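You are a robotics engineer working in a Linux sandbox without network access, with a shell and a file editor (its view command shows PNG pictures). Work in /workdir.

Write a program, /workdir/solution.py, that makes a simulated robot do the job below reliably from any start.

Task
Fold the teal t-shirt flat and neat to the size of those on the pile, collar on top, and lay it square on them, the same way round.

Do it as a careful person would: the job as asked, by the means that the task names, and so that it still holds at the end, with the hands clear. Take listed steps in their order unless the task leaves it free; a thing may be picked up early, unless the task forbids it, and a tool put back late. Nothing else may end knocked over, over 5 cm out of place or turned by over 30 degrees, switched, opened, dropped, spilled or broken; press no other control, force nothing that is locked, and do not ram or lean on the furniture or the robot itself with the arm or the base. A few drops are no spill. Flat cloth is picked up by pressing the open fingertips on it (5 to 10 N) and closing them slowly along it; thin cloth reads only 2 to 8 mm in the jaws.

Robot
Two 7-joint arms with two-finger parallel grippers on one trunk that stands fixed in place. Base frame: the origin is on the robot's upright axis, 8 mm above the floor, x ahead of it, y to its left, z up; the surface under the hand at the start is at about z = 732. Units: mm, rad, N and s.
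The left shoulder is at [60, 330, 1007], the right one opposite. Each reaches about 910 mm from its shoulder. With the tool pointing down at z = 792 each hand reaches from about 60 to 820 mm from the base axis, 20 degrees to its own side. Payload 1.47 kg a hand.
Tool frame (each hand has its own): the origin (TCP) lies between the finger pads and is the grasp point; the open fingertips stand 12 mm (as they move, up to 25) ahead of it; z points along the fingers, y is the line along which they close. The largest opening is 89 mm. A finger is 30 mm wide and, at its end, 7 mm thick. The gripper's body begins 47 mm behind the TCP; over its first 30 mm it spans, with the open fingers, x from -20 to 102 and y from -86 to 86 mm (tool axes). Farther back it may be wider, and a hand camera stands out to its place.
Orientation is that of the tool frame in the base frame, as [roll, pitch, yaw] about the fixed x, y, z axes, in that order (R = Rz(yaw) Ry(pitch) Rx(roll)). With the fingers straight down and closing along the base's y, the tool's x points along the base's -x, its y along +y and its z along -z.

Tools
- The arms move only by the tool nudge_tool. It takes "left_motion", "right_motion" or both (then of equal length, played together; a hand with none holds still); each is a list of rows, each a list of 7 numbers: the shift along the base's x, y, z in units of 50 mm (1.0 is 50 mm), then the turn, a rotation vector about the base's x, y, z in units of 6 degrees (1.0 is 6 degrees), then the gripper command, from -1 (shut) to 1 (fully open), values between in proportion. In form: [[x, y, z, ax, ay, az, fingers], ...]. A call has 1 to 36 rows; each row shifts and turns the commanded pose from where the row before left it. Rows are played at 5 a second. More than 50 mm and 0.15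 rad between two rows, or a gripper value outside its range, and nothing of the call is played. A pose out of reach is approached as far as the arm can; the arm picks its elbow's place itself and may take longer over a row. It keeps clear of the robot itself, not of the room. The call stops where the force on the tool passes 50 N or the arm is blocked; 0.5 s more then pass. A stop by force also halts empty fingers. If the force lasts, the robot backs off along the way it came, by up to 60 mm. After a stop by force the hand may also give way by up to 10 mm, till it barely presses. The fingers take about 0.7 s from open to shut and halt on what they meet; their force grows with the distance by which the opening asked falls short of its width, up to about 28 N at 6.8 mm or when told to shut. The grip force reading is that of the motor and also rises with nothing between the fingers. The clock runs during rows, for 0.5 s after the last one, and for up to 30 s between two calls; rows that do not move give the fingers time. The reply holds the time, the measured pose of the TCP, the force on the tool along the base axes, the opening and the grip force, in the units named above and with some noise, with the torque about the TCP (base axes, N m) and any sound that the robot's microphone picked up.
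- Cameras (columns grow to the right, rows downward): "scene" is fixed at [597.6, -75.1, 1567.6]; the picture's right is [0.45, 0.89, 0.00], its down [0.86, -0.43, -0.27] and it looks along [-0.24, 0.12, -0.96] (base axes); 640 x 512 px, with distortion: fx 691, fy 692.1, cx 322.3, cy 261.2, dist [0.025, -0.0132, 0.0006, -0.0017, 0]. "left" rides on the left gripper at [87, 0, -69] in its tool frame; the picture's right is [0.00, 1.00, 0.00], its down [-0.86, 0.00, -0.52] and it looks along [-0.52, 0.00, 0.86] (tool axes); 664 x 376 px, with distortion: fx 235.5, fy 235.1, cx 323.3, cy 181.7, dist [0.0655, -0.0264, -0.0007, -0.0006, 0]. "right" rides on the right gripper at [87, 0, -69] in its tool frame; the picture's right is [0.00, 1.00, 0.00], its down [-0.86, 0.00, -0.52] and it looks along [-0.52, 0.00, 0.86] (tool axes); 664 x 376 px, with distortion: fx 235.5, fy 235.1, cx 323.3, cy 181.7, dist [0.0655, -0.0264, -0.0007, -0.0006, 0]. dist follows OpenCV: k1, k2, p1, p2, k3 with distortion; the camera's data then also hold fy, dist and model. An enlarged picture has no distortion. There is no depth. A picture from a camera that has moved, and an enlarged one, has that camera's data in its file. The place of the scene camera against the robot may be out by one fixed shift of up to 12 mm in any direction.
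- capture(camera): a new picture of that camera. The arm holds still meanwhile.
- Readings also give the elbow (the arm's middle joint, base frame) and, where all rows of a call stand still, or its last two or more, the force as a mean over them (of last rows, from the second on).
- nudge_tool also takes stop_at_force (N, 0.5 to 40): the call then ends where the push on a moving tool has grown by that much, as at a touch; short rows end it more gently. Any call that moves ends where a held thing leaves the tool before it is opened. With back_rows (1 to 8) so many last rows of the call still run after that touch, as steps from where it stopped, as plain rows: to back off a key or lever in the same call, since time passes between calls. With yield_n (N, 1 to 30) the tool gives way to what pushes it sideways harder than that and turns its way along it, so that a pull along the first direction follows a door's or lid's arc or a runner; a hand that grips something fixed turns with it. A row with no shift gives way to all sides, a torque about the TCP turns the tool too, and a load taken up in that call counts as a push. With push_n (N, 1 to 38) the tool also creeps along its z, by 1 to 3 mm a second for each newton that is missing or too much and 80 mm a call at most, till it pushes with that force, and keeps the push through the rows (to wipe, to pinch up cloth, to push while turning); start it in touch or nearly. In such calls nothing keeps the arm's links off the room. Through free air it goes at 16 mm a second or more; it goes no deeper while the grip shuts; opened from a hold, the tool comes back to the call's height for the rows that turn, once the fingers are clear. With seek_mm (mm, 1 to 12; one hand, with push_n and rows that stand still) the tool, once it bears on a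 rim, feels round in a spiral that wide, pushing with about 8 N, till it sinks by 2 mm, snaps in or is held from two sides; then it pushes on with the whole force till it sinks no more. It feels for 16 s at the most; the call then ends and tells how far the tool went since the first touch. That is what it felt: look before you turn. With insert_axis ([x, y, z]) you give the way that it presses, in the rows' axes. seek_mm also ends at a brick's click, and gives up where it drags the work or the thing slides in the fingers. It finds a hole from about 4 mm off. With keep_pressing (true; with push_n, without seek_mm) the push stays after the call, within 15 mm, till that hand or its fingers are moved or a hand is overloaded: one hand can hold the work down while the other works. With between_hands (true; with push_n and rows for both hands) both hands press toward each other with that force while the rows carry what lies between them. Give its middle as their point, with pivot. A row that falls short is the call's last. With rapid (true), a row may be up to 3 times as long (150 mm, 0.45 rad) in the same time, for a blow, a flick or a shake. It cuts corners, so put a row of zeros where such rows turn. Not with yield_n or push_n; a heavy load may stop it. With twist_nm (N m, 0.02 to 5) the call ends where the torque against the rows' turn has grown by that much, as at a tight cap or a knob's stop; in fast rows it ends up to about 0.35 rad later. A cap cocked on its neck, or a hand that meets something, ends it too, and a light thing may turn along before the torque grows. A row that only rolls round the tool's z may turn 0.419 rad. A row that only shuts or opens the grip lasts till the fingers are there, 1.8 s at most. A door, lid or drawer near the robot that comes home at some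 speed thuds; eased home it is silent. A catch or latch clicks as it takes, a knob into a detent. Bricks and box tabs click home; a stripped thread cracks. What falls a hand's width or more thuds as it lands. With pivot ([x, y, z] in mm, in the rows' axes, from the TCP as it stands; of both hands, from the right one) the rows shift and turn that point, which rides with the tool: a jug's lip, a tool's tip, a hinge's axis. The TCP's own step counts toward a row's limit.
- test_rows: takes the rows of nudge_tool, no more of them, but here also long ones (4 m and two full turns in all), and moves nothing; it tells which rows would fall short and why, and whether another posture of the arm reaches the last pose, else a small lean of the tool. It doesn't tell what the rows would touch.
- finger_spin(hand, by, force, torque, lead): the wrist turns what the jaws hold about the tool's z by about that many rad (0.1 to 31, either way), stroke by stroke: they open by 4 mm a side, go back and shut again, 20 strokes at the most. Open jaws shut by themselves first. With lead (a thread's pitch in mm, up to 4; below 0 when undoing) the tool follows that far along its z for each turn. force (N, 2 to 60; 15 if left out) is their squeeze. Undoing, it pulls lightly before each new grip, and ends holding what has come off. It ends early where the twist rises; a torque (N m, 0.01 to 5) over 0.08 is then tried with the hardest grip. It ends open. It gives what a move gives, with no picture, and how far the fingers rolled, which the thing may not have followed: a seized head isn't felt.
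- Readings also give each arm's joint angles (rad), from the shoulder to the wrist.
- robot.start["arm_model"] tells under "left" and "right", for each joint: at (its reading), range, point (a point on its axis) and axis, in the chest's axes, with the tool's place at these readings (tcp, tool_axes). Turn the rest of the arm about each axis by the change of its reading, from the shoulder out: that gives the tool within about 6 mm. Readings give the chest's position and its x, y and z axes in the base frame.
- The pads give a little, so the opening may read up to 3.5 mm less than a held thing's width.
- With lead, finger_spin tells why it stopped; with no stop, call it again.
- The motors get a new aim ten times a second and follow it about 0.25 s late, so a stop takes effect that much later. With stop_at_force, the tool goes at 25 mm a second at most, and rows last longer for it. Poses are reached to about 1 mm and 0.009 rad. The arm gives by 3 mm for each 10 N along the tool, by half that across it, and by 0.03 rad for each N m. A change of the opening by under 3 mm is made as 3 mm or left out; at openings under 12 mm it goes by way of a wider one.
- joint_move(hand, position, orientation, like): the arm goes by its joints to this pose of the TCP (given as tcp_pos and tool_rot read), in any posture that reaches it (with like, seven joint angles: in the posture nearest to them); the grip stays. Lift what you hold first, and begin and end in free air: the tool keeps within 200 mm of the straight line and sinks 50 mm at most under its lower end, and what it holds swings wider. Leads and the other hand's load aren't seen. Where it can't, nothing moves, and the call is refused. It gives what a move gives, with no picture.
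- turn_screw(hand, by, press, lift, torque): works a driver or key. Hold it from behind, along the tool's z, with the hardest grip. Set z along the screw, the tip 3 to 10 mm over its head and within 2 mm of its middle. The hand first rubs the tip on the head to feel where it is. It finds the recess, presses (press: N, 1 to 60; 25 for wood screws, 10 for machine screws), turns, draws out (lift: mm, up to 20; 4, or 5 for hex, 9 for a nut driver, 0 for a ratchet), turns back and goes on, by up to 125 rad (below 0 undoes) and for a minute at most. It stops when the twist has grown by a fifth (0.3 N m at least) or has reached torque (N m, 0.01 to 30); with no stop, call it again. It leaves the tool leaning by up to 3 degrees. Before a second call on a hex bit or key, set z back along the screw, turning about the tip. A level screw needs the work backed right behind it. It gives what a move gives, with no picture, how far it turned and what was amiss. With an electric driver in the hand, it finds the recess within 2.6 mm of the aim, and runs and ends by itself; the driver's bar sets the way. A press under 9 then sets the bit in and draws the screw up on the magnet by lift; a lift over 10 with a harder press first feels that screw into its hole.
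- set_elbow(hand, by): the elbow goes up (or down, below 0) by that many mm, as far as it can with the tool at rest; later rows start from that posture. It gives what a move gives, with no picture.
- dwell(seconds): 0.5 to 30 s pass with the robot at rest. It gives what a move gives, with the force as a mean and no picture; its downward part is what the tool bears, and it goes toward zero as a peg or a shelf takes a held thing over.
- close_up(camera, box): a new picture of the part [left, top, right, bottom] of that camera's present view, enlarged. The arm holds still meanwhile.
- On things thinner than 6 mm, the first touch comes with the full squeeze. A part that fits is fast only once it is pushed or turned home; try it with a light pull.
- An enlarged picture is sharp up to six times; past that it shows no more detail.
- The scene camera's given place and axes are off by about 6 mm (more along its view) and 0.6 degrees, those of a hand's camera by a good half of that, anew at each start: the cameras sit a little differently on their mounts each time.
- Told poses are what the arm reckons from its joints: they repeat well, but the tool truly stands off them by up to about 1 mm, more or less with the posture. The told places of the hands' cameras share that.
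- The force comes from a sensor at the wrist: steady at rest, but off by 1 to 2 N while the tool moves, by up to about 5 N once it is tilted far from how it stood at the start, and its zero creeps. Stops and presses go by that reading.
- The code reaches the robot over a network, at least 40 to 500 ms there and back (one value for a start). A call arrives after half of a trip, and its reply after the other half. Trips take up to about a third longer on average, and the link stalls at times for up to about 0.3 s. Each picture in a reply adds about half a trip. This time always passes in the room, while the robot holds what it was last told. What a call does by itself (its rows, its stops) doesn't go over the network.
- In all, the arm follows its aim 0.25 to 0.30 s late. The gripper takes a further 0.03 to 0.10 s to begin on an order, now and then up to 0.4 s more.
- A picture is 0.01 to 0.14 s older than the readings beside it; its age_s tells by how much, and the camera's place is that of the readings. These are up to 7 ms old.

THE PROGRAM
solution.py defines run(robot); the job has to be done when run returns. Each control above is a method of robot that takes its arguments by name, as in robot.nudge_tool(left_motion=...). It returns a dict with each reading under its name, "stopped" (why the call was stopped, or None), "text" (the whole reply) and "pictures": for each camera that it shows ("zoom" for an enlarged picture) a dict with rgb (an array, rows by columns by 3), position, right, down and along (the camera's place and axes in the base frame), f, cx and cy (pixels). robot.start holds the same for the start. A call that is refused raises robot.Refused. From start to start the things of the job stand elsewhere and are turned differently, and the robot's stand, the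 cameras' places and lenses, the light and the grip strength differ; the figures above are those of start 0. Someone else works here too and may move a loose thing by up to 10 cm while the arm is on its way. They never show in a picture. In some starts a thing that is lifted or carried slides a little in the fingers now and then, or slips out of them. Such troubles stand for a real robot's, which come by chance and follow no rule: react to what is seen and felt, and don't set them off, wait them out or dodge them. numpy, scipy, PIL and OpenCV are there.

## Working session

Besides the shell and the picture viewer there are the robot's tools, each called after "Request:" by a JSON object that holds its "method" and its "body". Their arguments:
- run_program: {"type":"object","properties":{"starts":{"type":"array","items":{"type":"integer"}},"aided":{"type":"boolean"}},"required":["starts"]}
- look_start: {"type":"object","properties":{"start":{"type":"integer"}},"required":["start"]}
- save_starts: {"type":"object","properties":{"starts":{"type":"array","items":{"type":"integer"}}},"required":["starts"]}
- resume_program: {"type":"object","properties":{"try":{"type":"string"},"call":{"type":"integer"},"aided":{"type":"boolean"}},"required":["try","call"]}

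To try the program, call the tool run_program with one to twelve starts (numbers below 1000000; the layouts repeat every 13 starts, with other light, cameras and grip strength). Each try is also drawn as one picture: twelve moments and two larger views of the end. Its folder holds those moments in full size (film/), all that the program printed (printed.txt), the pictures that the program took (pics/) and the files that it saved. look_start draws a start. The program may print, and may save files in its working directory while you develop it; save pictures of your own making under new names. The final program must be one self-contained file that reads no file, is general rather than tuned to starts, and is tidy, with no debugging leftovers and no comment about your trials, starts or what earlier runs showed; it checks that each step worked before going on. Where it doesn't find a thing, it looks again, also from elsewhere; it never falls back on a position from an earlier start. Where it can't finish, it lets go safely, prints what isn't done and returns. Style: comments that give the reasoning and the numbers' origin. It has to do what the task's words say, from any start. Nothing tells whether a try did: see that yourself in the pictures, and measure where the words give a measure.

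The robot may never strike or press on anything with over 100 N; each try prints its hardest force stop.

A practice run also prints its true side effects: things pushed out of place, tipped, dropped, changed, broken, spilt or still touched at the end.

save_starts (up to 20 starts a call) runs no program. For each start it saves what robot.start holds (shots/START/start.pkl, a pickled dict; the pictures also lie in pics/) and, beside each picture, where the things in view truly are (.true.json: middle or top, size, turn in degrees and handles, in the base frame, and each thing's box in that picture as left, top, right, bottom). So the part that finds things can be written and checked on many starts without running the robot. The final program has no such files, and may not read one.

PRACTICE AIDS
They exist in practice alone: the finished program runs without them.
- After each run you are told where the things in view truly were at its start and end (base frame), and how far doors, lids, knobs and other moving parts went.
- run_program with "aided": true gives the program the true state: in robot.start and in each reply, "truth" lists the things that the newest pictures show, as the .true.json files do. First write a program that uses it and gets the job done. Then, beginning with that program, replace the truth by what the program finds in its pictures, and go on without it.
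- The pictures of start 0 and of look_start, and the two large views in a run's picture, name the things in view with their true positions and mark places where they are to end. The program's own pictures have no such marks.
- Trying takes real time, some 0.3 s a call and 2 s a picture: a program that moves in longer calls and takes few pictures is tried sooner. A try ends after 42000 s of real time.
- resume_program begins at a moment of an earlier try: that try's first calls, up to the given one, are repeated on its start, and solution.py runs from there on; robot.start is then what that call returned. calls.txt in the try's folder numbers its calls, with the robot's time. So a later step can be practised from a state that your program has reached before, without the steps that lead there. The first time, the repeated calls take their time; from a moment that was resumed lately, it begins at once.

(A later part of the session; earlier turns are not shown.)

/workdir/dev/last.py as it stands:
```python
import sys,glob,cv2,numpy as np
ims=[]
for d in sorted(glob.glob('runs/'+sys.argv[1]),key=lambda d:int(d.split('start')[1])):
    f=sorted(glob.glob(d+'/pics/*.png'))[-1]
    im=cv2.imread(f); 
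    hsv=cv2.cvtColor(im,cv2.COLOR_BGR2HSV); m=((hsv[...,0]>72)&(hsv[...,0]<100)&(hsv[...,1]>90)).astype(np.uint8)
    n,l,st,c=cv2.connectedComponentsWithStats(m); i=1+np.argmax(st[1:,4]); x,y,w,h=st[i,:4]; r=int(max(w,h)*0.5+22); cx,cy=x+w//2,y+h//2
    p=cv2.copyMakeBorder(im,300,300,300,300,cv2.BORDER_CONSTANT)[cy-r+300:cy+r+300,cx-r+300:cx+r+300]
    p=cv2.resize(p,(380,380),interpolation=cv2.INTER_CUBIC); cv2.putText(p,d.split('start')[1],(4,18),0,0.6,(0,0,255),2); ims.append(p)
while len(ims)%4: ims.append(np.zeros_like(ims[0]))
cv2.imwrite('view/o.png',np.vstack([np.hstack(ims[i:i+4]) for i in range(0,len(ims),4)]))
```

View /workdir/view/o.png

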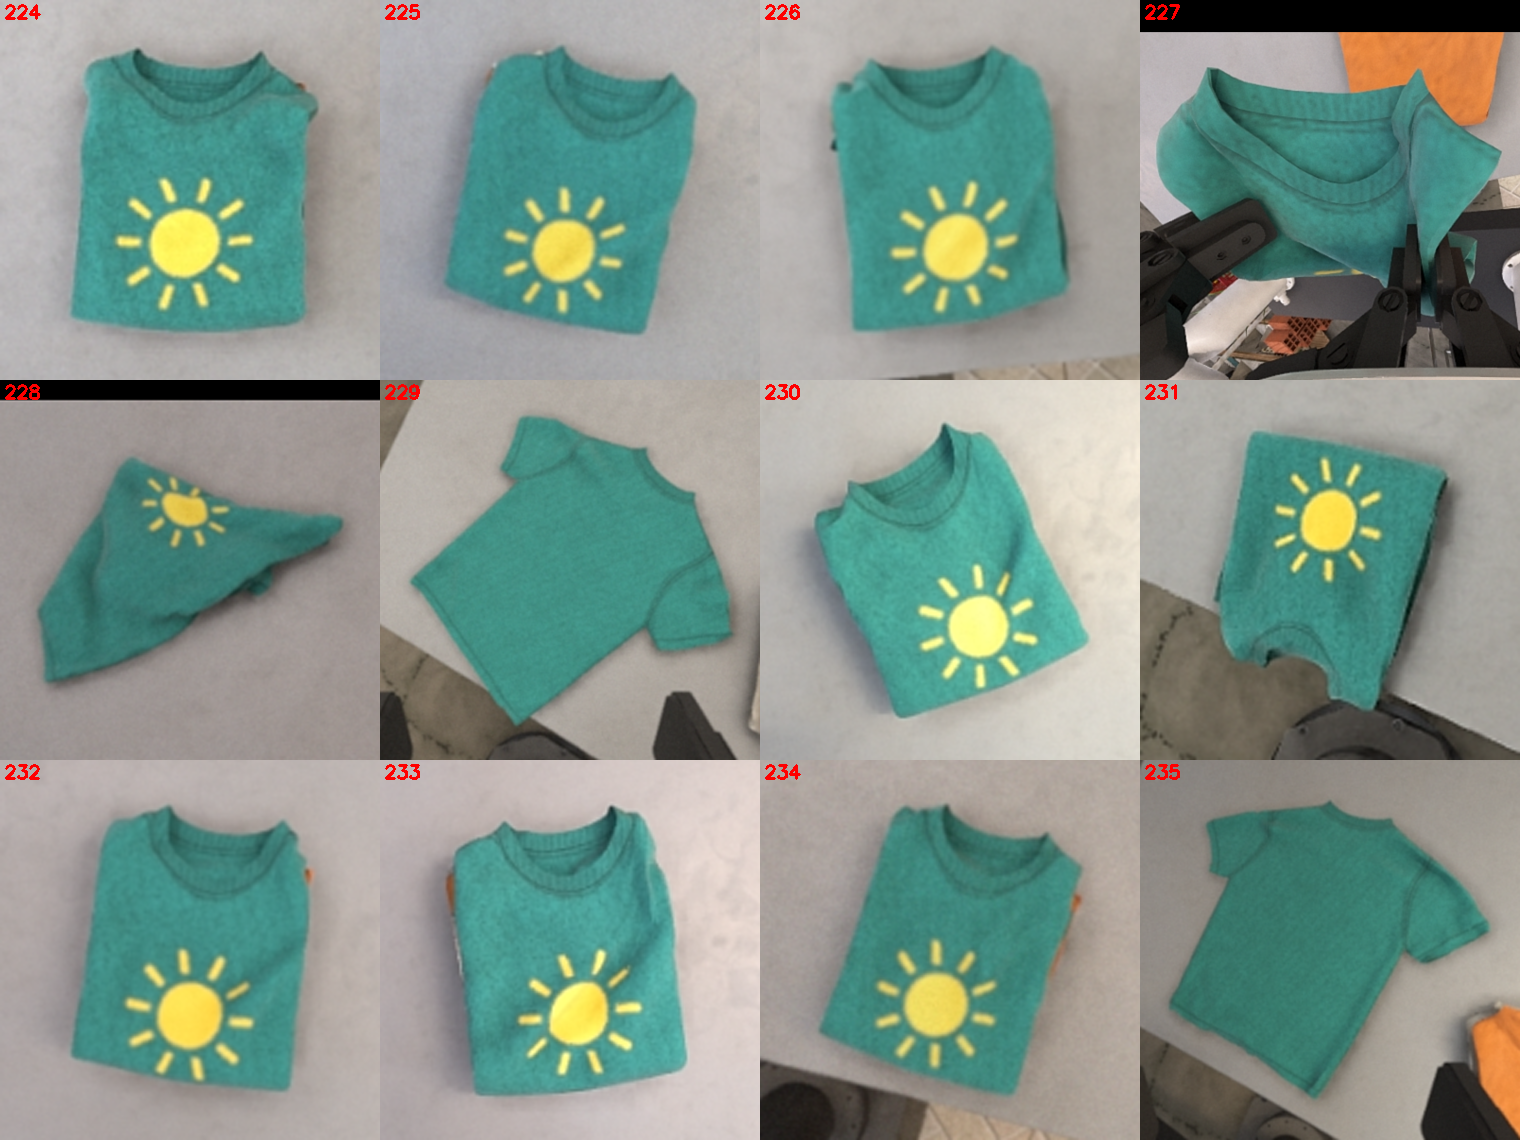

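Request:
{"method": "run_program", "body": {"starts": [236,237,238,239,240,241,242,243,244,245,246,247]}}

```text
start 236: the program ran to its end; ended at 963 s after 435 calls; force stops 0; side effects: none; picture: runs/048_start236/film.png
truly, at the start (base frame, mm): teal t-shirt middle [606.0, -69.0, 775.0], its own corners (two of the hem, then the upper outer ends) [[625.0, -68.0, 751.0], [572.0, -27.0, 751.0], [538.0, -2.0, 755.0], [695.0, -112.0, 750.0]], the middle of its top edge [563.0, 38.0, 751.0], 24% lying open; folded orange t-shirt middle [506.0, -448.0, 781.0], turned -109.0 degrees; folded white t-shirt middle [516.0, -447.0, 760.0], turned -111.0 degrees
truly, at the end (base frame, mm): teal t-shirt middle [492.0, -433.0, 804.0], its own corners (two of the hem, then the upper outer ends) [[604.0, -411.0, 801.0], [586.0, -475.0, 801.0], [442.0, -404.0, 801.0], [518.0, -476.0, 807.0]], the middle of its top edge [604.0, -462.0, 802.0], 25% lying open; folded orange t-shirt middle [504.0, -429.0, 781.0], turned -99.0 degrees; folded white t-shirt middle [514.0, -436.0, 760.0], turned -103.0 degrees

start 237: the program ran to its end; ended at 431 s after 183 calls; force stops 0; side effects: none; picture: runs/048_start237/film.png
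truly, at the start (base frame, mm): teal t-shirt middle [378.0, -57.0, 765.0], its own corners (two of the hem, then the upper outer ends) [[396.0, -63.0, 740.0], [360.0, -7.0, 741.0], [337.0, 29.0, 745.0], [446.0, -128.0, 740.0]], the middle of its top edge [374.0, 58.0, 741.0], 24% lying open; folded orange t-shirt middle [446.0, -394.0, 770.0], turned -98.0 degrees; folded white t-shirt middle [456.0, -397.0, 749.0], turned -101.0 degrees
truly, at the end (base frame, mm): teal t-shirt middle [434.0, -391.0, 792.0], its own corners (two of the hem, then the upper outer ends) [[527.0, -378.0, 790.0], [501.0, -446.0, 790.0], [451.0, -380.0, 786.0], [434.0, -422.0, 789.0]], the middle of its top edge [547.0, -401.0, 783.0], 28% lying open; folded orange t-shirt middle [446.0, -394.0, 770.0], turned -98.0 degrees; folded white t-shirt middle [456.0, -397.0, 749.0], turned -101.0 degrees

start 238: the program ran to its end; ended at 235 s after 84 calls; force stops 0; side effects: none; picture: runs/048_start238/film.png
truly, at the start (base frame, mm): teal t-shirt middle [581.0, 59.0, 762.0], its own corners (two of the hem, then the upper outer ends) [[600.0, 58.0, 738.0], [549.0, 102.0, 738.0], [517.0, 129.0, 742.0], [667.0, 10.0, 738.0]], the middle of its top edge [544.0, 168.0, 738.0], 24% lying open; folded orange t-shirt middle [639.0, -298.0, 768.0], turned -101.0 degrees; folded white t-shirt middle [648.0, -296.0, 747.0], turned -104.0 degrees
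truly, at the end (base frame, mm): teal t-shirt middle [627.0, -290.0, 790.0], its own corners (two of the hem, then the upper outer ends) [[730.0, -270.0, 788.0], [701.0, -334.0, 786.0], [601.0, -327.0, 791.0], [630.0, -313.0, 795.0]], the middle of its top edge [741.0, -309.0, 783.0], 28% lying open; folded orange t-shirt middle [639.0, -298.0, 768.0], turned -101.0 degrees; folded white t-shirt middle [648.0, -296.0, 747.0], turned -104.0 degrees

start 239: the program ran to its end; ended at 268 s after 119 calls; force stops 0; side effects: none; picture: runs/048_start239/film.png
truly, at the start (base frame, mm): teal t-shirt middle [573.0, -106.0, 771.0], its own corners (two of the hem, then the upper outer ends) [[589.0, -116.0, 747.0], [568.0, -53.0, 747.0], [554.0, -13.0, 751.0], [622.0, -192.0, 746.0]], the middle of its top edge [597.0, 7.0, 747.0], 24% lying open; folded orange t-shirt middle [534.0, -350.0, 777.0], turned -83.0 degrees; folded white t-shirt middle [546.0, -343.0, 755.0], turned -85.0 degrees
truly, at the end (base frame, mm): teal t-shirt middle [519.0, -350.0, 798.0], its own corners (two of the hem, then the upper outer ends) [[585.0, -309.0, 794.0], [589.0, -363.0, 797.0], [523.0, -353.0, 792.0], [563.0, -378.0, 800.0]], the middle of its top edge [643.0, -346.0, 789.0], 29% lying open; folded orange t-shirt middle [534.0, -350.0, 777.0], turned -83.0 degrees; folded white t-shirt middle [546.0, -343.0, 755.0], turned -85.0 degrees

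start 240: the program ran to its end; ended at 233 s after 87 calls; force stops 0; side effects: none; picture: runs/048_start240/film.png
truly, at the start (base frame, mm): teal t-shirt middle [510.0, -10.0, 773.0], its own corners (two of the hem, then the upper outer ends) [[528.0, -14.0, 749.0], [487.0, 38.0, 749.0], [460.0, 71.0, 753.0], [585.0, -74.0, 748.0]], the middle of its top edge [494.0, 104.0, 749.0], 24% lying open; folded orange t-shirt middle [471.0, -217.0, 779.0], turned -106.0 degrees; folded white t-shirt middle [480.0, -214.0, 757.0], turned -108.0 degrees
truly, at the end (base frame, mm): teal t-shirt middle [459.0, -216.0, 800.0], its own corners (two of the hem, then the upper outer ends) [[541.0, -221.0, 795.0], [516.0, -274.0, 798.0], [471.0, -188.0, 801.0], [476.0, -260.0, 802.0]], the middle of its top edge [576.0, -247.0, 791.0], 29% lying open; folded orange t-shirt middle [471.0, -217.0, 779.0], turned -106.0 degrees; folded white t-shirt middle [480.0, -214.0, 757.0], turned -108.0 degrees

start 241: the program ran to its end; ended at 217 s after 87 calls; force stops 0; side effects: none; picture: runs/048_start241/film.png
truly, at the start (base frame, mm): teal t-shirt middle [517.0, -64.0, 766.0], its own corners (two of the hem, then the upper outer ends) [[534.0, -74.0, 742.0], [510.0, -11.0, 742.0], [495.0, 28.0, 746.0], [570.0, -148.0, 742.0]], the middle of its top edge [537.0, 49.0, 742.0], 24% lying open; folded orange t-shirt middle [613.0, -346.0, 772.0], turned -68.0 degrees; folded white t-shirt middle [621.0, -339.0, 751.0], turned -70.0 degrees
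truly, at the end (base frame, mm): teal t-shirt middle [602.0, -353.0, 793.0], its own corners (two of the hem, then the upper outer ends) [[664.0, -294.0, 789.0], [674.0, -358.0, 791.0], [587.0, -376.0, 787.0], [643.0, -371.0, 799.0]], the middle of its top edge [711.0, -305.0, 784.0], 30% lying open; folded orange t-shirt middle [613.0, -346.0, 772.0], turned -68.0 degrees; folded white t-shirt middle [621.0, -339.0, 751.0], turned -70.0 degrees

start 242: the program ran to its end; ended at 232 s after 86 calls; force stops 0; side effects: none; picture: runs/048_start242/film.png
truly, at the start (base frame, mm): teal t-shirt middle [640.0, 20.0, 766.0], its own corners (two of the hem, then the upper outer ends) [[655.0, 9.0, 742.0], [638.0, 73.0, 742.0], [626.0, 114.0, 746.0], [684.0, -69.0, 741.0]], the middle of its top edge [670.0, 131.0, 742.0], 24% lying open; folded orange t-shirt middle [712.0, -269.0, 772.0], turned -72.0 degrees; folded white t-shirt middle [721.0, -257.0, 750.0], turned -75.0 degrees
truly, at the end (base frame, mm): teal t-shirt middle [701.0, -276.0, 793.0], its own corners (two of the hem, then the upper outer ends) [[769.0, -199.0, 791.0], [794.0, -313.0, 790.0], [689.0, -238.0, 791.0], [726.0, -293.0, 791.0]], the middle of its top edge [818.0, -252.0, 784.0], 29% lying open; folded orange t-shirt middle [712.0, -269.0, 772.0], turned -72.0 degrees; folded white t-shirt middle [721.0, -257.0, 750.0], turned -75.0 degrees

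start 243: the program ran to its end; ended at 219 s after 87 calls; force stops 0; side effects: none; picture: runs/048_start243/film.png
truly, at the start (base frame, mm): teal t-shirt middle [686.0, 15.0, 770.0], its own corners (two of the hem, then the upper outer ends) [[705.0, 13.0, 746.0], [657.0, 60.0, 746.0], [627.0, 89.0, 750.0], [769.0, -39.0, 745.0]], the middle of its top edge [656.0, 126.0, 746.0], 24% lying open; folded orange t-shirt middle [641.0, -381.0, 776.0], turned -70.0 degrees; folded white t-shirt middle [649.0, -373.0, 754.0], turned -73.0 degrees
truly, at the end (base frame, mm): teal t-shirt middle [625.0, -383.0, 797.0], its own corners (two of the hem, then the upper outer ends) [[686.0, -326.0, 791.0], [703.0, -399.0, 795.0], [635.0, -394.0, 790.0], [666.0, -398.0, 806.0]], the middle of its top edge [739.0, -330.0, 788.0], 30% lying open; folded orange t-shirt middle [641.0, -381.0, 776.0], turned -70.0 degrees; folded white t-shirt middle [649.0, -373.0, 754.0], turned -73.0 degrees

start 244: the program ran to its end; ended at 223 s after 86 calls; force stops 0; side effects: none; picture: runs/048_start244/film.png
truly, at the start (base frame, mm): teal t-shirt middle [570.0, -9.0, 765.0], its own corners (two of the hem, then the upper outer ends) [[585.0, -20.0, 741.0], [566.0, 44.0, 741.0], [553.0, 85.0, 745.0], [616.0, -96.0, 740.0]], the middle of its top edge [596.0, 103.0, 741.0], 24% lying open; folded orange t-shirt middle [553.0, -314.0, 771.0], turned -97.0 degrees; folded white t-shirt middle [563.0, -312.0, 750.0], turned -100.0 degrees
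truly, at the end (base frame, mm): teal t-shirt middle [542.0, -311.0, 792.0], its own corners (two of the hem, then the upper outer ends) [[623.0, -281.0, 788.0], [604.0, -345.0, 790.0], [547.0, -322.0, 786.0], [568.0, -343.0, 796.0]], the middle of its top edge [662.0, -321.0, 783.0], 29% lying open; folded orange t-shirt middle [553.0, -314.0, 771.0], turned -97.0 degrees; folded white t-shirt middle [563.0, -312.0, 750.0], turned -100.0 degrees

start 245: the program ran to its end; ended at 232 s after 89 calls; force stops 0; side effects: none; picture: runs/048_start245/film.png
truly, at the start (base frame, mm): teal t-shirt middle [516.0, 141.0, 774.0], its own corners (two of the hem, then the upper outer ends) [[535.0, 140.0, 749.0], [486.0, 186.0, 749.0], [455.0, 214.0, 753.0], [599.0, 89.0, 749.0]], the middle of its top edge [484.0, 252.0, 749.0], 24% lying open; folded orange t-shirt middle [533.0, -142.0, 779.0], turned -79.0 degrees; folded white t-shirt middle [544.0, -131.0, 758.0], turned -81.0 degrees
truly, at the end (base frame, mm): teal t-shirt middle [519.0, -137.0, 801.0], its own corners (two of the hem, then the upper outer ends) [[596.0, -90.0, 796.0], [588.0, -146.0, 797.0], [529.0, -88.0, 798.0], [539.0, -152.0, 801.0]], the middle of its top edge [637.0, -115.0, 791.0], 28% lying open; folded orange t-shirt middle [533.0, -142.0, 779.0], turned -79.0 degrees; folded white t-shirt middle [544.0, -131.0, 758.0], turned -81.0 degrees

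start 246: the program ran to its end; ended at 239 s after 87 calls; force stops 0; side effects: none; picture: runs/048_start246/film.png
truly, at the start (base frame, mm): teal t-shirt middle [543.0, 49.0, 762.0], its own corners (two of the hem, then the upper outer ends) [[555.0, 35.0, 738.0], [551.0, 102.0, 738.0], [547.0, 144.0, 742.0], [569.0, -46.0, 737.0]], the middle of its top edge [594.0, 152.0, 738.0], 24% lying open; folded orange t-shirt middle [557.0, -342.0, 768.0], turned -83.0 degrees; folded white t-shirt middle [569.0, -331.0, 746.0], turned -85.0 degrees
truly, at the end (base frame, mm): teal t-shirt middle [544.0, -348.0, 790.0], its own corners (two of the hem, then the upper outer ends) [[618.0, -296.0, 784.0], [624.0, -369.0, 785.0], [551.0, -327.0, 783.0], [564.0, -350.0, 788.0]], the middle of its top edge [663.0, -330.0, 780.0], 28% lying open; folded orange t-shirt middle [557.0, -342.0, 768.0], turned -83.0 degrees; folded white t-shirt middle [569.0, -331.0, 746.0], turned -85.0 degrees

start 247: the program ran to its end; ended at 237 s after 87 calls; force stops 0; side effects: none; picture: runs/048_start247/film.png
truly, at the start (base frame, mm): teal t-shirt middle [485.0, -14.0, 767.0], its own corners (two of the hem, then the upper outer ends) [[497.0, -28.0, 742.0], [496.0, 39.0, 742.0], [495.0, 81.0, 746.0], [506.0, -110.0, 742.0]], the middle of its top edge [542.0, 87.0, 742.0], 24% lying open; folded orange t-shirt middle [407.0, -289.0, 772.0], turned -102.0 degrees; folded white t-shirt middle [417.0, -292.0, 751.0], turned -104.0 degrees
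truly, at the end (base frame, mm): teal t-shirt middle [401.0, -286.0, 793.0], its own corners (two of the hem, then the upper outer ends) [[489.0, -257.0, 790.0], [462.0, -331.0, 792.0], [458.0, -313.0, 797.0], [404.0, -307.0, 795.0]], the middle of its top edge [519.0, -290.0, 785.0], 29% lying open; folded orange t-shirt middle [407.0, -289.0, 772.0], turned -102.0 degrees; folded white t-shirt middle [417.0, -292.0, 751.0], turned -104.0 degrees
```

```bash
cd /workdir; for d in runs/048*; do echo "$d: $(cat $d/printed.txt)"; done; python3 dev/last.py '048_*'; ls runs/048_start240/pics | tail -4; cat runs/048_start240/pics/$(ls runs/048_start240/pics | grep json | tail -1)
```

```text
runs/048_start236: 
runs/048_start237: 
runs/048_start238: 
runs/048_start239: 
runs/048_start240: 
runs/048_start241: 
runs/048_start242: 
runs/048_start243: 
runs/048_start244: 
runs/048_start245: 
runs/048_start246: 
runs/048_start247: 
106_right.json
106_right.png
113_right.json
113_right.png
{"position": [459.4, -217.5, 1266.6], "right": [0.2803, -0.9599, -0.0034], "down": [-0.9529, -0.2788, 0.1198], "along": [-0.1159, -0.0303, -0.9928], "f": 235.5, "cx": 323.3, "cy": 181.7, "fy": 235.1, "dist": [0.0655, -0.0264, -0.0007, -0.0006, 0], "model": "radial", "age_s": 0.024}
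```

View /workdir/view/o.png

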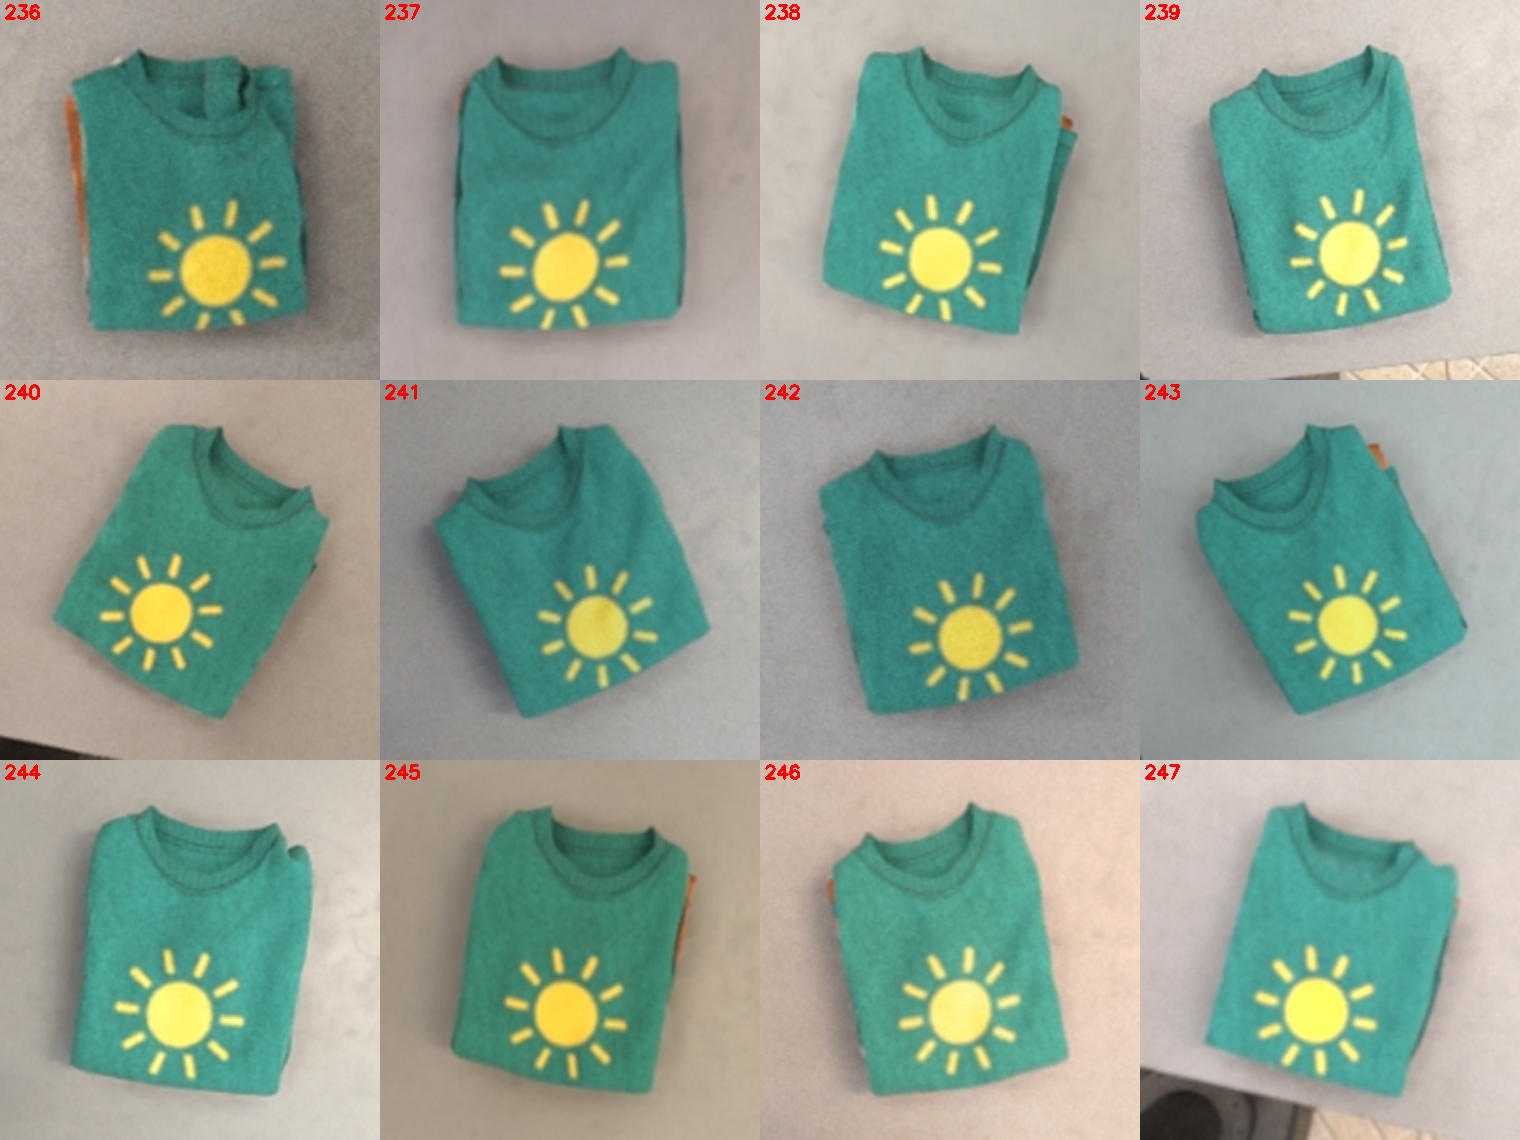

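```bash
cd /workdir; cat src/10_see.py src/30_shirt.py
```

```text
# ------------------------------------------------------------------- pictures

def project(picture, points):
    """Pixels of base-frame points; far outside the picture for points that it cannot show."""
    rel = np.asarray(points, np.float32) - np.float32(picture["position"])
    depth = rel @ np.float32(picture["along"])
    x, y = (np.clip(rel @ np.float32(picture[axis]) / np.maximum(depth, 1), -5, 5) for axis in ("right", "down"))
    k1, k2, p1, p2, k3 = (float(k) for k in picture.get("dist", np.zeros(5)))
    r2 = x * x + y * y
    gain = 1 + r2 * (k1 + r2 * (k2 + r2 * k3))
    u = picture["cx"] + picture["f"] * (x * gain + 2 * p1 * x * y + p2 * (r2 + 2 * x * x))
    v = picture["cy"] + picture.get("fy", picture["f"]) * (y * gain + p1 * (r2 + 2 * y * y) + 2 * p2 * x * y)
    pixels = np.stack([u, v], -1).astype(np.float32)
    pixels[(depth < 1) | (gain < 0.9)] = -1e4  # past the picture's corners the lens model folds back
    return pixels


def rays(picture, pixels):
    """Base-frame directions of sight through pixels."""
    matrix = np.array([[picture["f"], 0, picture["cx"]],
                       [0, picture.get("fy", picture["f"]), picture["cy"]], [0, 0, 1]])
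    flat = cv2.undistortPoints(np.array(pixels, float).reshape(-1, 1, 2), matrix,
                               np.array(picture.get("dist", np.zeros(5)), float))[:, 0]
    return flat @ np.array([picture["right"], picture["down"]]) + picture["along"]


def on_plane(picture, pixels, z):
    """Where the sight lines through pixels meet the level plane at height z."""
    sight = rays(picture, pixels)
    eye = np.asarray(picture["position"])
    return (eye + sight * ((z - eye[2]) / np.minimum(sight[:, 2:], -1e-3)))[:, :2]


def meeting_point(eyes, sights):
    """The point nearest to several sight lines."""
    across = [np.eye(3) - np.outer(unit(s), unit(s)) for s in sights]
    return np.linalg.lstsq(sum(across), sum(a @ e for a, e in zip(across, eyes)), rcond=None)[0]


def balanced(picture):
    """The picture without its colour cast, judged by its bright greyish pixels (the table top)."""
    pixels = picture["rgb"][::4, ::4].reshape(-1, 3).astype(np.float32)
    bright = pixels.max(1)
    grey = (np.ptp(pixels, axis=1) < 0.22 * bright) & (bright > 90) & (bright < 250)
    if grey.mean() < 0.03:
        return picture
    cast = np.median(pixels[grey] / pixels[grey].mean(1, keepdims=True), 0)
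    return dict(picture, rgb=np.clip(picture["rgb"] / cast + 0.5, 0, 255).astype(np.uint8))


def tealness(rgb):
    """How far red falls short of green and blue: about 0.5 on teal, 0 on grey, in any light."""
    red, green, blue = cv2.split(cv2.GaussianBlur(rgb, (3, 3), 0.7).astype(np.float32))
    score = (np.minimum(green, blue) - red) / (np.maximum(green, blue) + 8)
    return np.where((blue > 0.6 * green) & (blue < 1.35 * green), score, 0)  # neither plain green nor plain blue


TEAL = 0.2  # a pixel that is half shirt and half (brighter) table scores about this


def disc(radius):
    return cv2.getStructuringElement(cv2.MORPH_ELLIPSE, (2 * int(radius) + 1,) * 2)


def opened(mask, radius):
    return cv2.morphologyEx(mask.astype(np.uint8), cv2.MORPH_OPEN, disc(radius)) > 0


def grown(mask, radius):
    return cv2.dilate(mask.astype(np.uint8), disc(radius)) > 0


def largest(mask):
    count, labels, stats, _ = cv2.connectedComponentsWithStats(mask.astype(np.uint8))
    return labels == 1 + np.argmax(stats[1:, cv2.CC_STAT_AREA]) if count > 1 else mask.astype(bool)


def middle_pixel(mask):
    return np.argwhere(mask).mean(0)[::-1]


def shirt_pixels(picture):
    return largest(opened(tealness(picture["rgb"]) > TEAL, 2))


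class Top:
    """A square grid on a level plane, on which pictures are laid as if seen from straight above."""

    def __init__(self, centre, half, pitch):
        self.pitch = pitch
        self.size = int(2 * half / pitch)
        self.origin = np.asarray(centre[:2], float) - half
        steps = np.arange(self.size, dtype=np.float32)
        self.xy = self.point(np.stack(np.meshgrid(steps, steps), -1)).astype(np.float32)

    def point(self, pixel):
        return self.origin + np.asarray(pixel) * self.pitch

    def pixel(self, point):
        return (np.asarray(point) - self.origin) / self.pitch

    def lay(self, picture, z, *images):
        pixels = project(picture, np.dstack([self.xy, np.full(self.xy.shape[:2], z, np.float32)]))
        return [cv2.remap(image, pixels, None, cv2.INTER_LINEAR) for image in images]

    def read(self, image, points):
        index = np.clip(np.rint(self.pixel(points)).astype(int), 0, self.size - 1)
        return image[index[..., 1], index[..., 0]]

    def fill(self, polygon):
        mask = np.zeros((self.size, self.size), np.uint8)
        cv2.fillPoly(mask, [np.rint(self.pixel(polygon) * 16).astype(np.int32)], 1, shift=4)
        return mask > 0

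    def outline(self, mask):
        """The mask's outer edge, anticlockwise as seen from above."""
        found = cv2.findContours(mask.astype(np.uint8), cv2.RETR_EXTERNAL, cv2.CHAIN_APPROX_NONE)[0]
        edge = max(found, key=cv2.contourArea)
        return self.point(edge[::1 if cv2.contourArea(edge, True) > 0 else -1, 0])

    def depth(self, mask):
        """Distance to the mask's edge in mm: above zero inside, below outside."""
        inside, outside = (cv2.distanceTransform(m.astype(np.uint8), cv2.DIST_L2, 5) for m in (mask, ~mask))
        return np.where(mask, inside - 0.5, 0.5 - outside) * self.pitch

    def area(self, mask):
        return mask.sum() * self.pitch ** 2


def table_pixels(rgb, shirt, clear):
    """The smooth patch round the shirt that has the colour of the shirt's surroundings."""
    shade = np.log(cv2.GaussianBlur(rgb, (0, 0), 1.5).astype(np.float32) + 8)
    ring = grown(shirt, 22) & ~grown(shirt, 10) & clear
    if not ring.any():
        return ring
    change = shade - np.median(shade[ring], 0)
    light = change.mean(2)
    slope = np.hypot(*np.gradient(light))
    # Lamps and lens change the brightness across the top by far more than its tint, but slowly.
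    alike = (norm(change - light[..., None]) < 0.06) & (np.abs(light) < 0.5) & (slope < 0.015) & clear
    labels = cv2.connectedComponents(opened(alike, 4).astype(np.uint8))[1]
    votes = np.bincount(labels[ring], minlength=2)[1:]
    return labels == 1 + np.argmax(votes) if votes.any() else np.zeros_like(ring)


# ------------------------------------------------------------------ the shirt

# The cut of this t-shirt, measured lying flat: across from its middle line, and along from the hem to the collar.
HEM, ARMPIT, CUFF_LOW, CUFF_TOP, SHOULDER, NECK = np.array(
    [(155, 0), (156, 250), (195, 245), (240, 322), (145, 384), (47, 427)], float)
HALF_OUTLINE = np.array([HEM, ARMPIT, CUFF_LOW, CUFF_TOP, SHOULDER, NECK, (20, 414)])
MIRROR = np.array([-1.0, 1.0])
OUTLINE = np.vstack([HALF_OUTLINE, (HALF_OUTLINE * MIRROR)[::-1]])


def traced(polygon, step):
    """Evenly spaced points round a closed polygon."""
    ring = np.vstack([polygon, polygon[:1]])
    way = np.append(0, np.cumsum(norm(np.diff(ring, axis=0))))
    marks = np.arange(0, way[-1], step)
    return np.stack([np.interp(marks, way, ring[:, k]) for k in (0, 1)], -1)


TRACE = traced(OUTLINE, 8)
BODY_TRACE = TRACE[(TRACE[:, 1] >= SHOULDER[1]) | (TRACE[:, 1] < 220)]  # the sleeves lie too variously to count

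# A folded shirt, as measured on the pile, about its middle. The hem lies level with the shoulders' corners.
WIDTH, LENGTH = 188.0, 229.0
COLLAR = 78.0  # the collar's seams lie within this distance of the middle between its tips
CORNER = np.array([WIDTH / 2, np.interp(WIDTH / 2, (NECK[0], SHOULDER[0]), (NECK[1], SHOULDER[1]))])
HALF_FOLDED = np.array([(WIDTH / 2, NECK[1] - LENGTH), CORNER, *HALF_OUTLINE[-2:]]) - (0, NECK[1] - LENGTH / 2)
FOLDED = np.vstack([HALF_FOLDED, (HALF_FOLDED * MIRROR)[::-1]])
FLAT_AREA, FOLDED_AREA = (cv2.contourArea(np.float32(shape)) for shape in (OUTLINE, FOLDED))
PRINT_AREA = 3000.0  # the yellow print on the chest, by which the front is known

# What counts as neat: 25 mm on the size, of which a pixel is kept back, and 15 mm for what sticks out.
SIZE_LIMIT, JUT_LIMIT = 23.0, 15.0


class Frame:
    """A garment's own axes on the table: across, and along towards its collar."""

    def __init__(self, origin, angle):
        self.origin, self.angle = np.asarray(origin, float), angle
        self.along = direction(angle)
        self.across = -leftward(self.along)

    def way(self, own):
        return np.asarray(own) @ np.array([self.across, self.along])

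    def place(self, own):
        return self.origin + self.way(own)

    def own(self, place):
        return (np.asarray(place) - self.origin) @ np.array([self.across, self.along]).T


def fit_outline(edge, model, frames):
    """Slides the model's points onto an edge from several first guesses: the best frame and its mean miss."""
    tree = cKDTree(edge)

    def slid(frame, limits):
        for limit in limits:  # points that miss by more than this hardly count: their cloth is tucked away
            miss, index = tree.query(frame.place(model))
            weight = 1 / (1 + (miss / limit) ** 2) ** 2
            own, seen = (np.average(points, 0, weight) for points in (model, edge[index]))
            m = ((model - own) * weight[:, None]).T @ (edge[index] - seen)
            angle = np.arctan2(m[0, 1] - m[1, 0], m[0, 0] + m[1, 1]) + np.pi / 2
            frame = Frame(seen - Frame((0, 0), angle).way(own), angle)
        return frame, np.minimum(tree.query(frame.place(model))[0], 30).mean()

    best, _ = min((slid(frame, (60, 60, 40, 40, 25, 25, 15, 15)) for frame in frames), key=lambda result: result[1])
    return slid(best, np.linspace(30, 10, 40))


def fit_folded(edge, angles):
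    """The frame of a folded shirt with this outline, and the mean miss of its shape.

    The outline is first scaled to the model's area, since a lens is known to 2 or 3 % only."""
    centre = edge.mean(0)
    scale = np.sqrt(FOLDED_AREA / cv2.contourArea(np.float32(edge)))
    return fit_outline(centre + scale * (edge - centre), traced(FOLDED, 5), [Frame(centre, a) for a in angles])


def coloured(rgb):
    """Pixels of a strong colour (over 40 % saturation, and not in deep shade) other than teal."""
    hsv = cv2.cvtColor(cv2.GaussianBlur(rgb, (3, 3), 0.7), cv2.COLOR_RGB2HSV)
    return (hsv[..., 1] > 105) & (hsv[..., 2] > 70) & (tealness(rgb) < TEAL / 2)


def cloth_score(rgb):
    """Like tealness, but the chest print counts as cloth too. Also marks the print."""
    score = tealness(rgb)
    teal = opened(score > TEAL, 1)
    within = np.zeros(score.shape, np.uint8)
    if teal.any():
        cv2.fillConvexPoly(within, cv2.convexHull(np.argwhere(teal & largest(grown(teal, 3)))[:, ::-1]), 1)
    red, green, blue = cv2.split(cv2.GaussianBlur(rgb, (3, 3), 0.7).astype(np.float32))
    # Yellow, and its blend with teal, lacks blue; the orange of the pile also lacks green.
    yellow = np.where((within > 0) & (green > 0.76 * red), (green - blue) / (green + 8), 0)
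    burnt_out = green > 215  # there the print pales
    return np.maximum(score, yellow), (yellow > np.where(burnt_out, 0.15, 0.4)) & (red > 0.9 * green)


def shadow_lines(rgb, cloth):
    """By what share plain teal cloth is darker than that within 1 cm, on a grid of 2 mm."""
    plain = ~grown(~cloth | (tealness(rgb) < 0.33), 2)
    shade = np.log(rgb[..., 1:].mean(2, dtype=np.float32) + 8)
    near, round_about = (cv2.GaussianBlur(shade * plain, (0, 0), sigma)
                         / (cv2.GaussianBlur(np.float32(plain), (0, 0), sigma) + 1e-6) for sigma in (1, 5))
    return (round_about - near) * plain


class Sight:
    """The shirt as seen from above: what one picture shows as cloth and no other as bare."""

    def __init__(self, pictures, centre, z):
        self.top = top = Top(centre, 450, 2.0)  # a hand camera's pixel covers 2 mm from half a metre
        score = np.full((top.size, top.size), np.inf, np.float32)
        printed, self.shadow = np.zeros(score.shape, bool), np.zeros(score.shape)
        for picture in pictures:
            layers = np.dstack([*cloth_score(picture["rgb"]), picture["clear"]])
            cloth, colour, clear = cv2.split(top.lay(picture, z, layers.astype(np.float32))[0])
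            score = np.where(clear > 0.99, np.minimum(score, cloth), score)
            printed |= colour > 0.5
            self.shadow = np.maximum(self.shadow, shadow_lines(top.lay(picture, z, picture["rgb"])[0], clear > 0.99))
        unseen = np.isinf(score)
        self.mask = ndimage.binary_fill_holes(largest(opened((score > TEAL) & ~unseen, 1)))
        self.area = top.area(self.mask)
        if self.area < FOLDED_AREA / 13:  # no heap is as small as that
            raise Setback("the shirt is not in view")
        self.print_area = top.area(printed & ~grown(~self.mask, 3))
        self.edge = top.outline(self.mask)
        self.centre = top.point(middle_pixel(self.mask))
        self.whole = (grown(self.mask, 2) & unseen).sum() < 15  # at most 15 mm of its edge are hidden
        self.rgb = np.zeros((top.size, top.size, 3), np.uint8) #D
        for p in pictures: #D
            rgb, clear = top.lay(p, z, p['rgb'], p['clear'].astype(np.float32)); self.rgb[clear > 0.99] = rgb[clear > 0.99] #D

    def inward(self, place):
        """From a place on the edge towards the cloth that a pinch there would gather."""
        cloth = self.top.xy[self.mask]
        return unit(cloth[norm(cloth - place) < 35].mean(0) - place)

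    def edge_along(self, place, way):
        """Where a line from a place on the cloth leaves it."""
        line = place + np.arange(0, 300)[:, None] * unit(way)
        return line[np.argmin(self.top.read(self.mask, line))]

    def reach(self, frame, way, low, high):
        """How far the outline reaches along one of the frame's axes, between two marks on the other."""
        own = frame.own(self.edge)
        other = own @ np.abs(way[::-1])
        return np.max(own[(other >= low) & (other <= high)] @ way, initial=-np.inf)

    def creases(self, margin):
        """Where folds and edges cast shadows, this far inside the outline. The knit's mottle stays under 8 %."""
        return (self.shadow > 0.08) & (self.top.depth(self.mask) > margin)

    def tips(self):
        """The corners of the outline, sharpest first."""
        # On a straight edge cloth fills half of a disc round a place; at a corner of 160 degrees, 44 %.
        kernel = disc(30 / self.top.pitch).astype(np.float32)
        share = self.top.read(cv2.filter2D(self.mask.astype(np.float32), -1, kernel / kernel.sum()), self.edge)
        found = []
        for k in np.argsort(share):
            if share[k] < 0.44 and all(norm(self.edge[k] - place) > 45 for place in found):
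                found.append(self.edge[k])
        return found

    def neck(self):
        """The neck's frame, if the outline shows it: a shallow notch between two tips, on a line of symmetry."""
        hull = np.sort(cv2.convexHull(self.edge.astype(np.float32), returnPoints=False)[:, 0])
        best, neck = 0.835, None  # about the hollow of a shoulder, up to 83 % of a flat shirt mirrors onto itself
        for i, j in zip(hull, np.roll(hull, -1)):
            a, b = self.edge[[i, j]]
            half = norm(b - a) / 2
            # The neck lies about 210 mm from the cloth's centre, the armpits' notches nearer.
            if not 0.7 < half / NECK[0] < 1.3 or norm((a + b) / 2 - self.centre) < 178:
                continue
            chord = Frame((a + b) / 2, bearing(leftward(a - b)))
            notch = chord.own(np.roll(self.edge, -i, 0)[:(j - i) % len(self.edge)])
            depth = -notch[np.abs(notch[:, 0]) < 15, 1].mean()
            # The notch is 13 mm deep, and 40 mm from the tips flat shoulders have fallen away by 18 mm.
            falls = [-self.reach(chord, (0, 1), u - 5, u + 5) for u in (half + 40, -half - 40)]
            axis = Frame(chord.origin, bearing(chord.origin - self.centre))
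            symmetry = self.top.read(self.mask, axis.place(axis.own(self.top.xy[self.mask]) * MIRROR)).mean()
            if 4 < depth < 28 and 2 < min(falls) and max(falls) < 45 and symmetry > best:
                best, neck = symmetry, axis
        return neck

    def beside(self, neck, distance):
        """The places on the outline at this distance either side of the neck."""
        edge = np.roll(self.edge, -np.argmin(norm(self.edge - neck.origin)), 0)
        return edge[norm(edge - neck.origin) > distance][[0, -1]]
```

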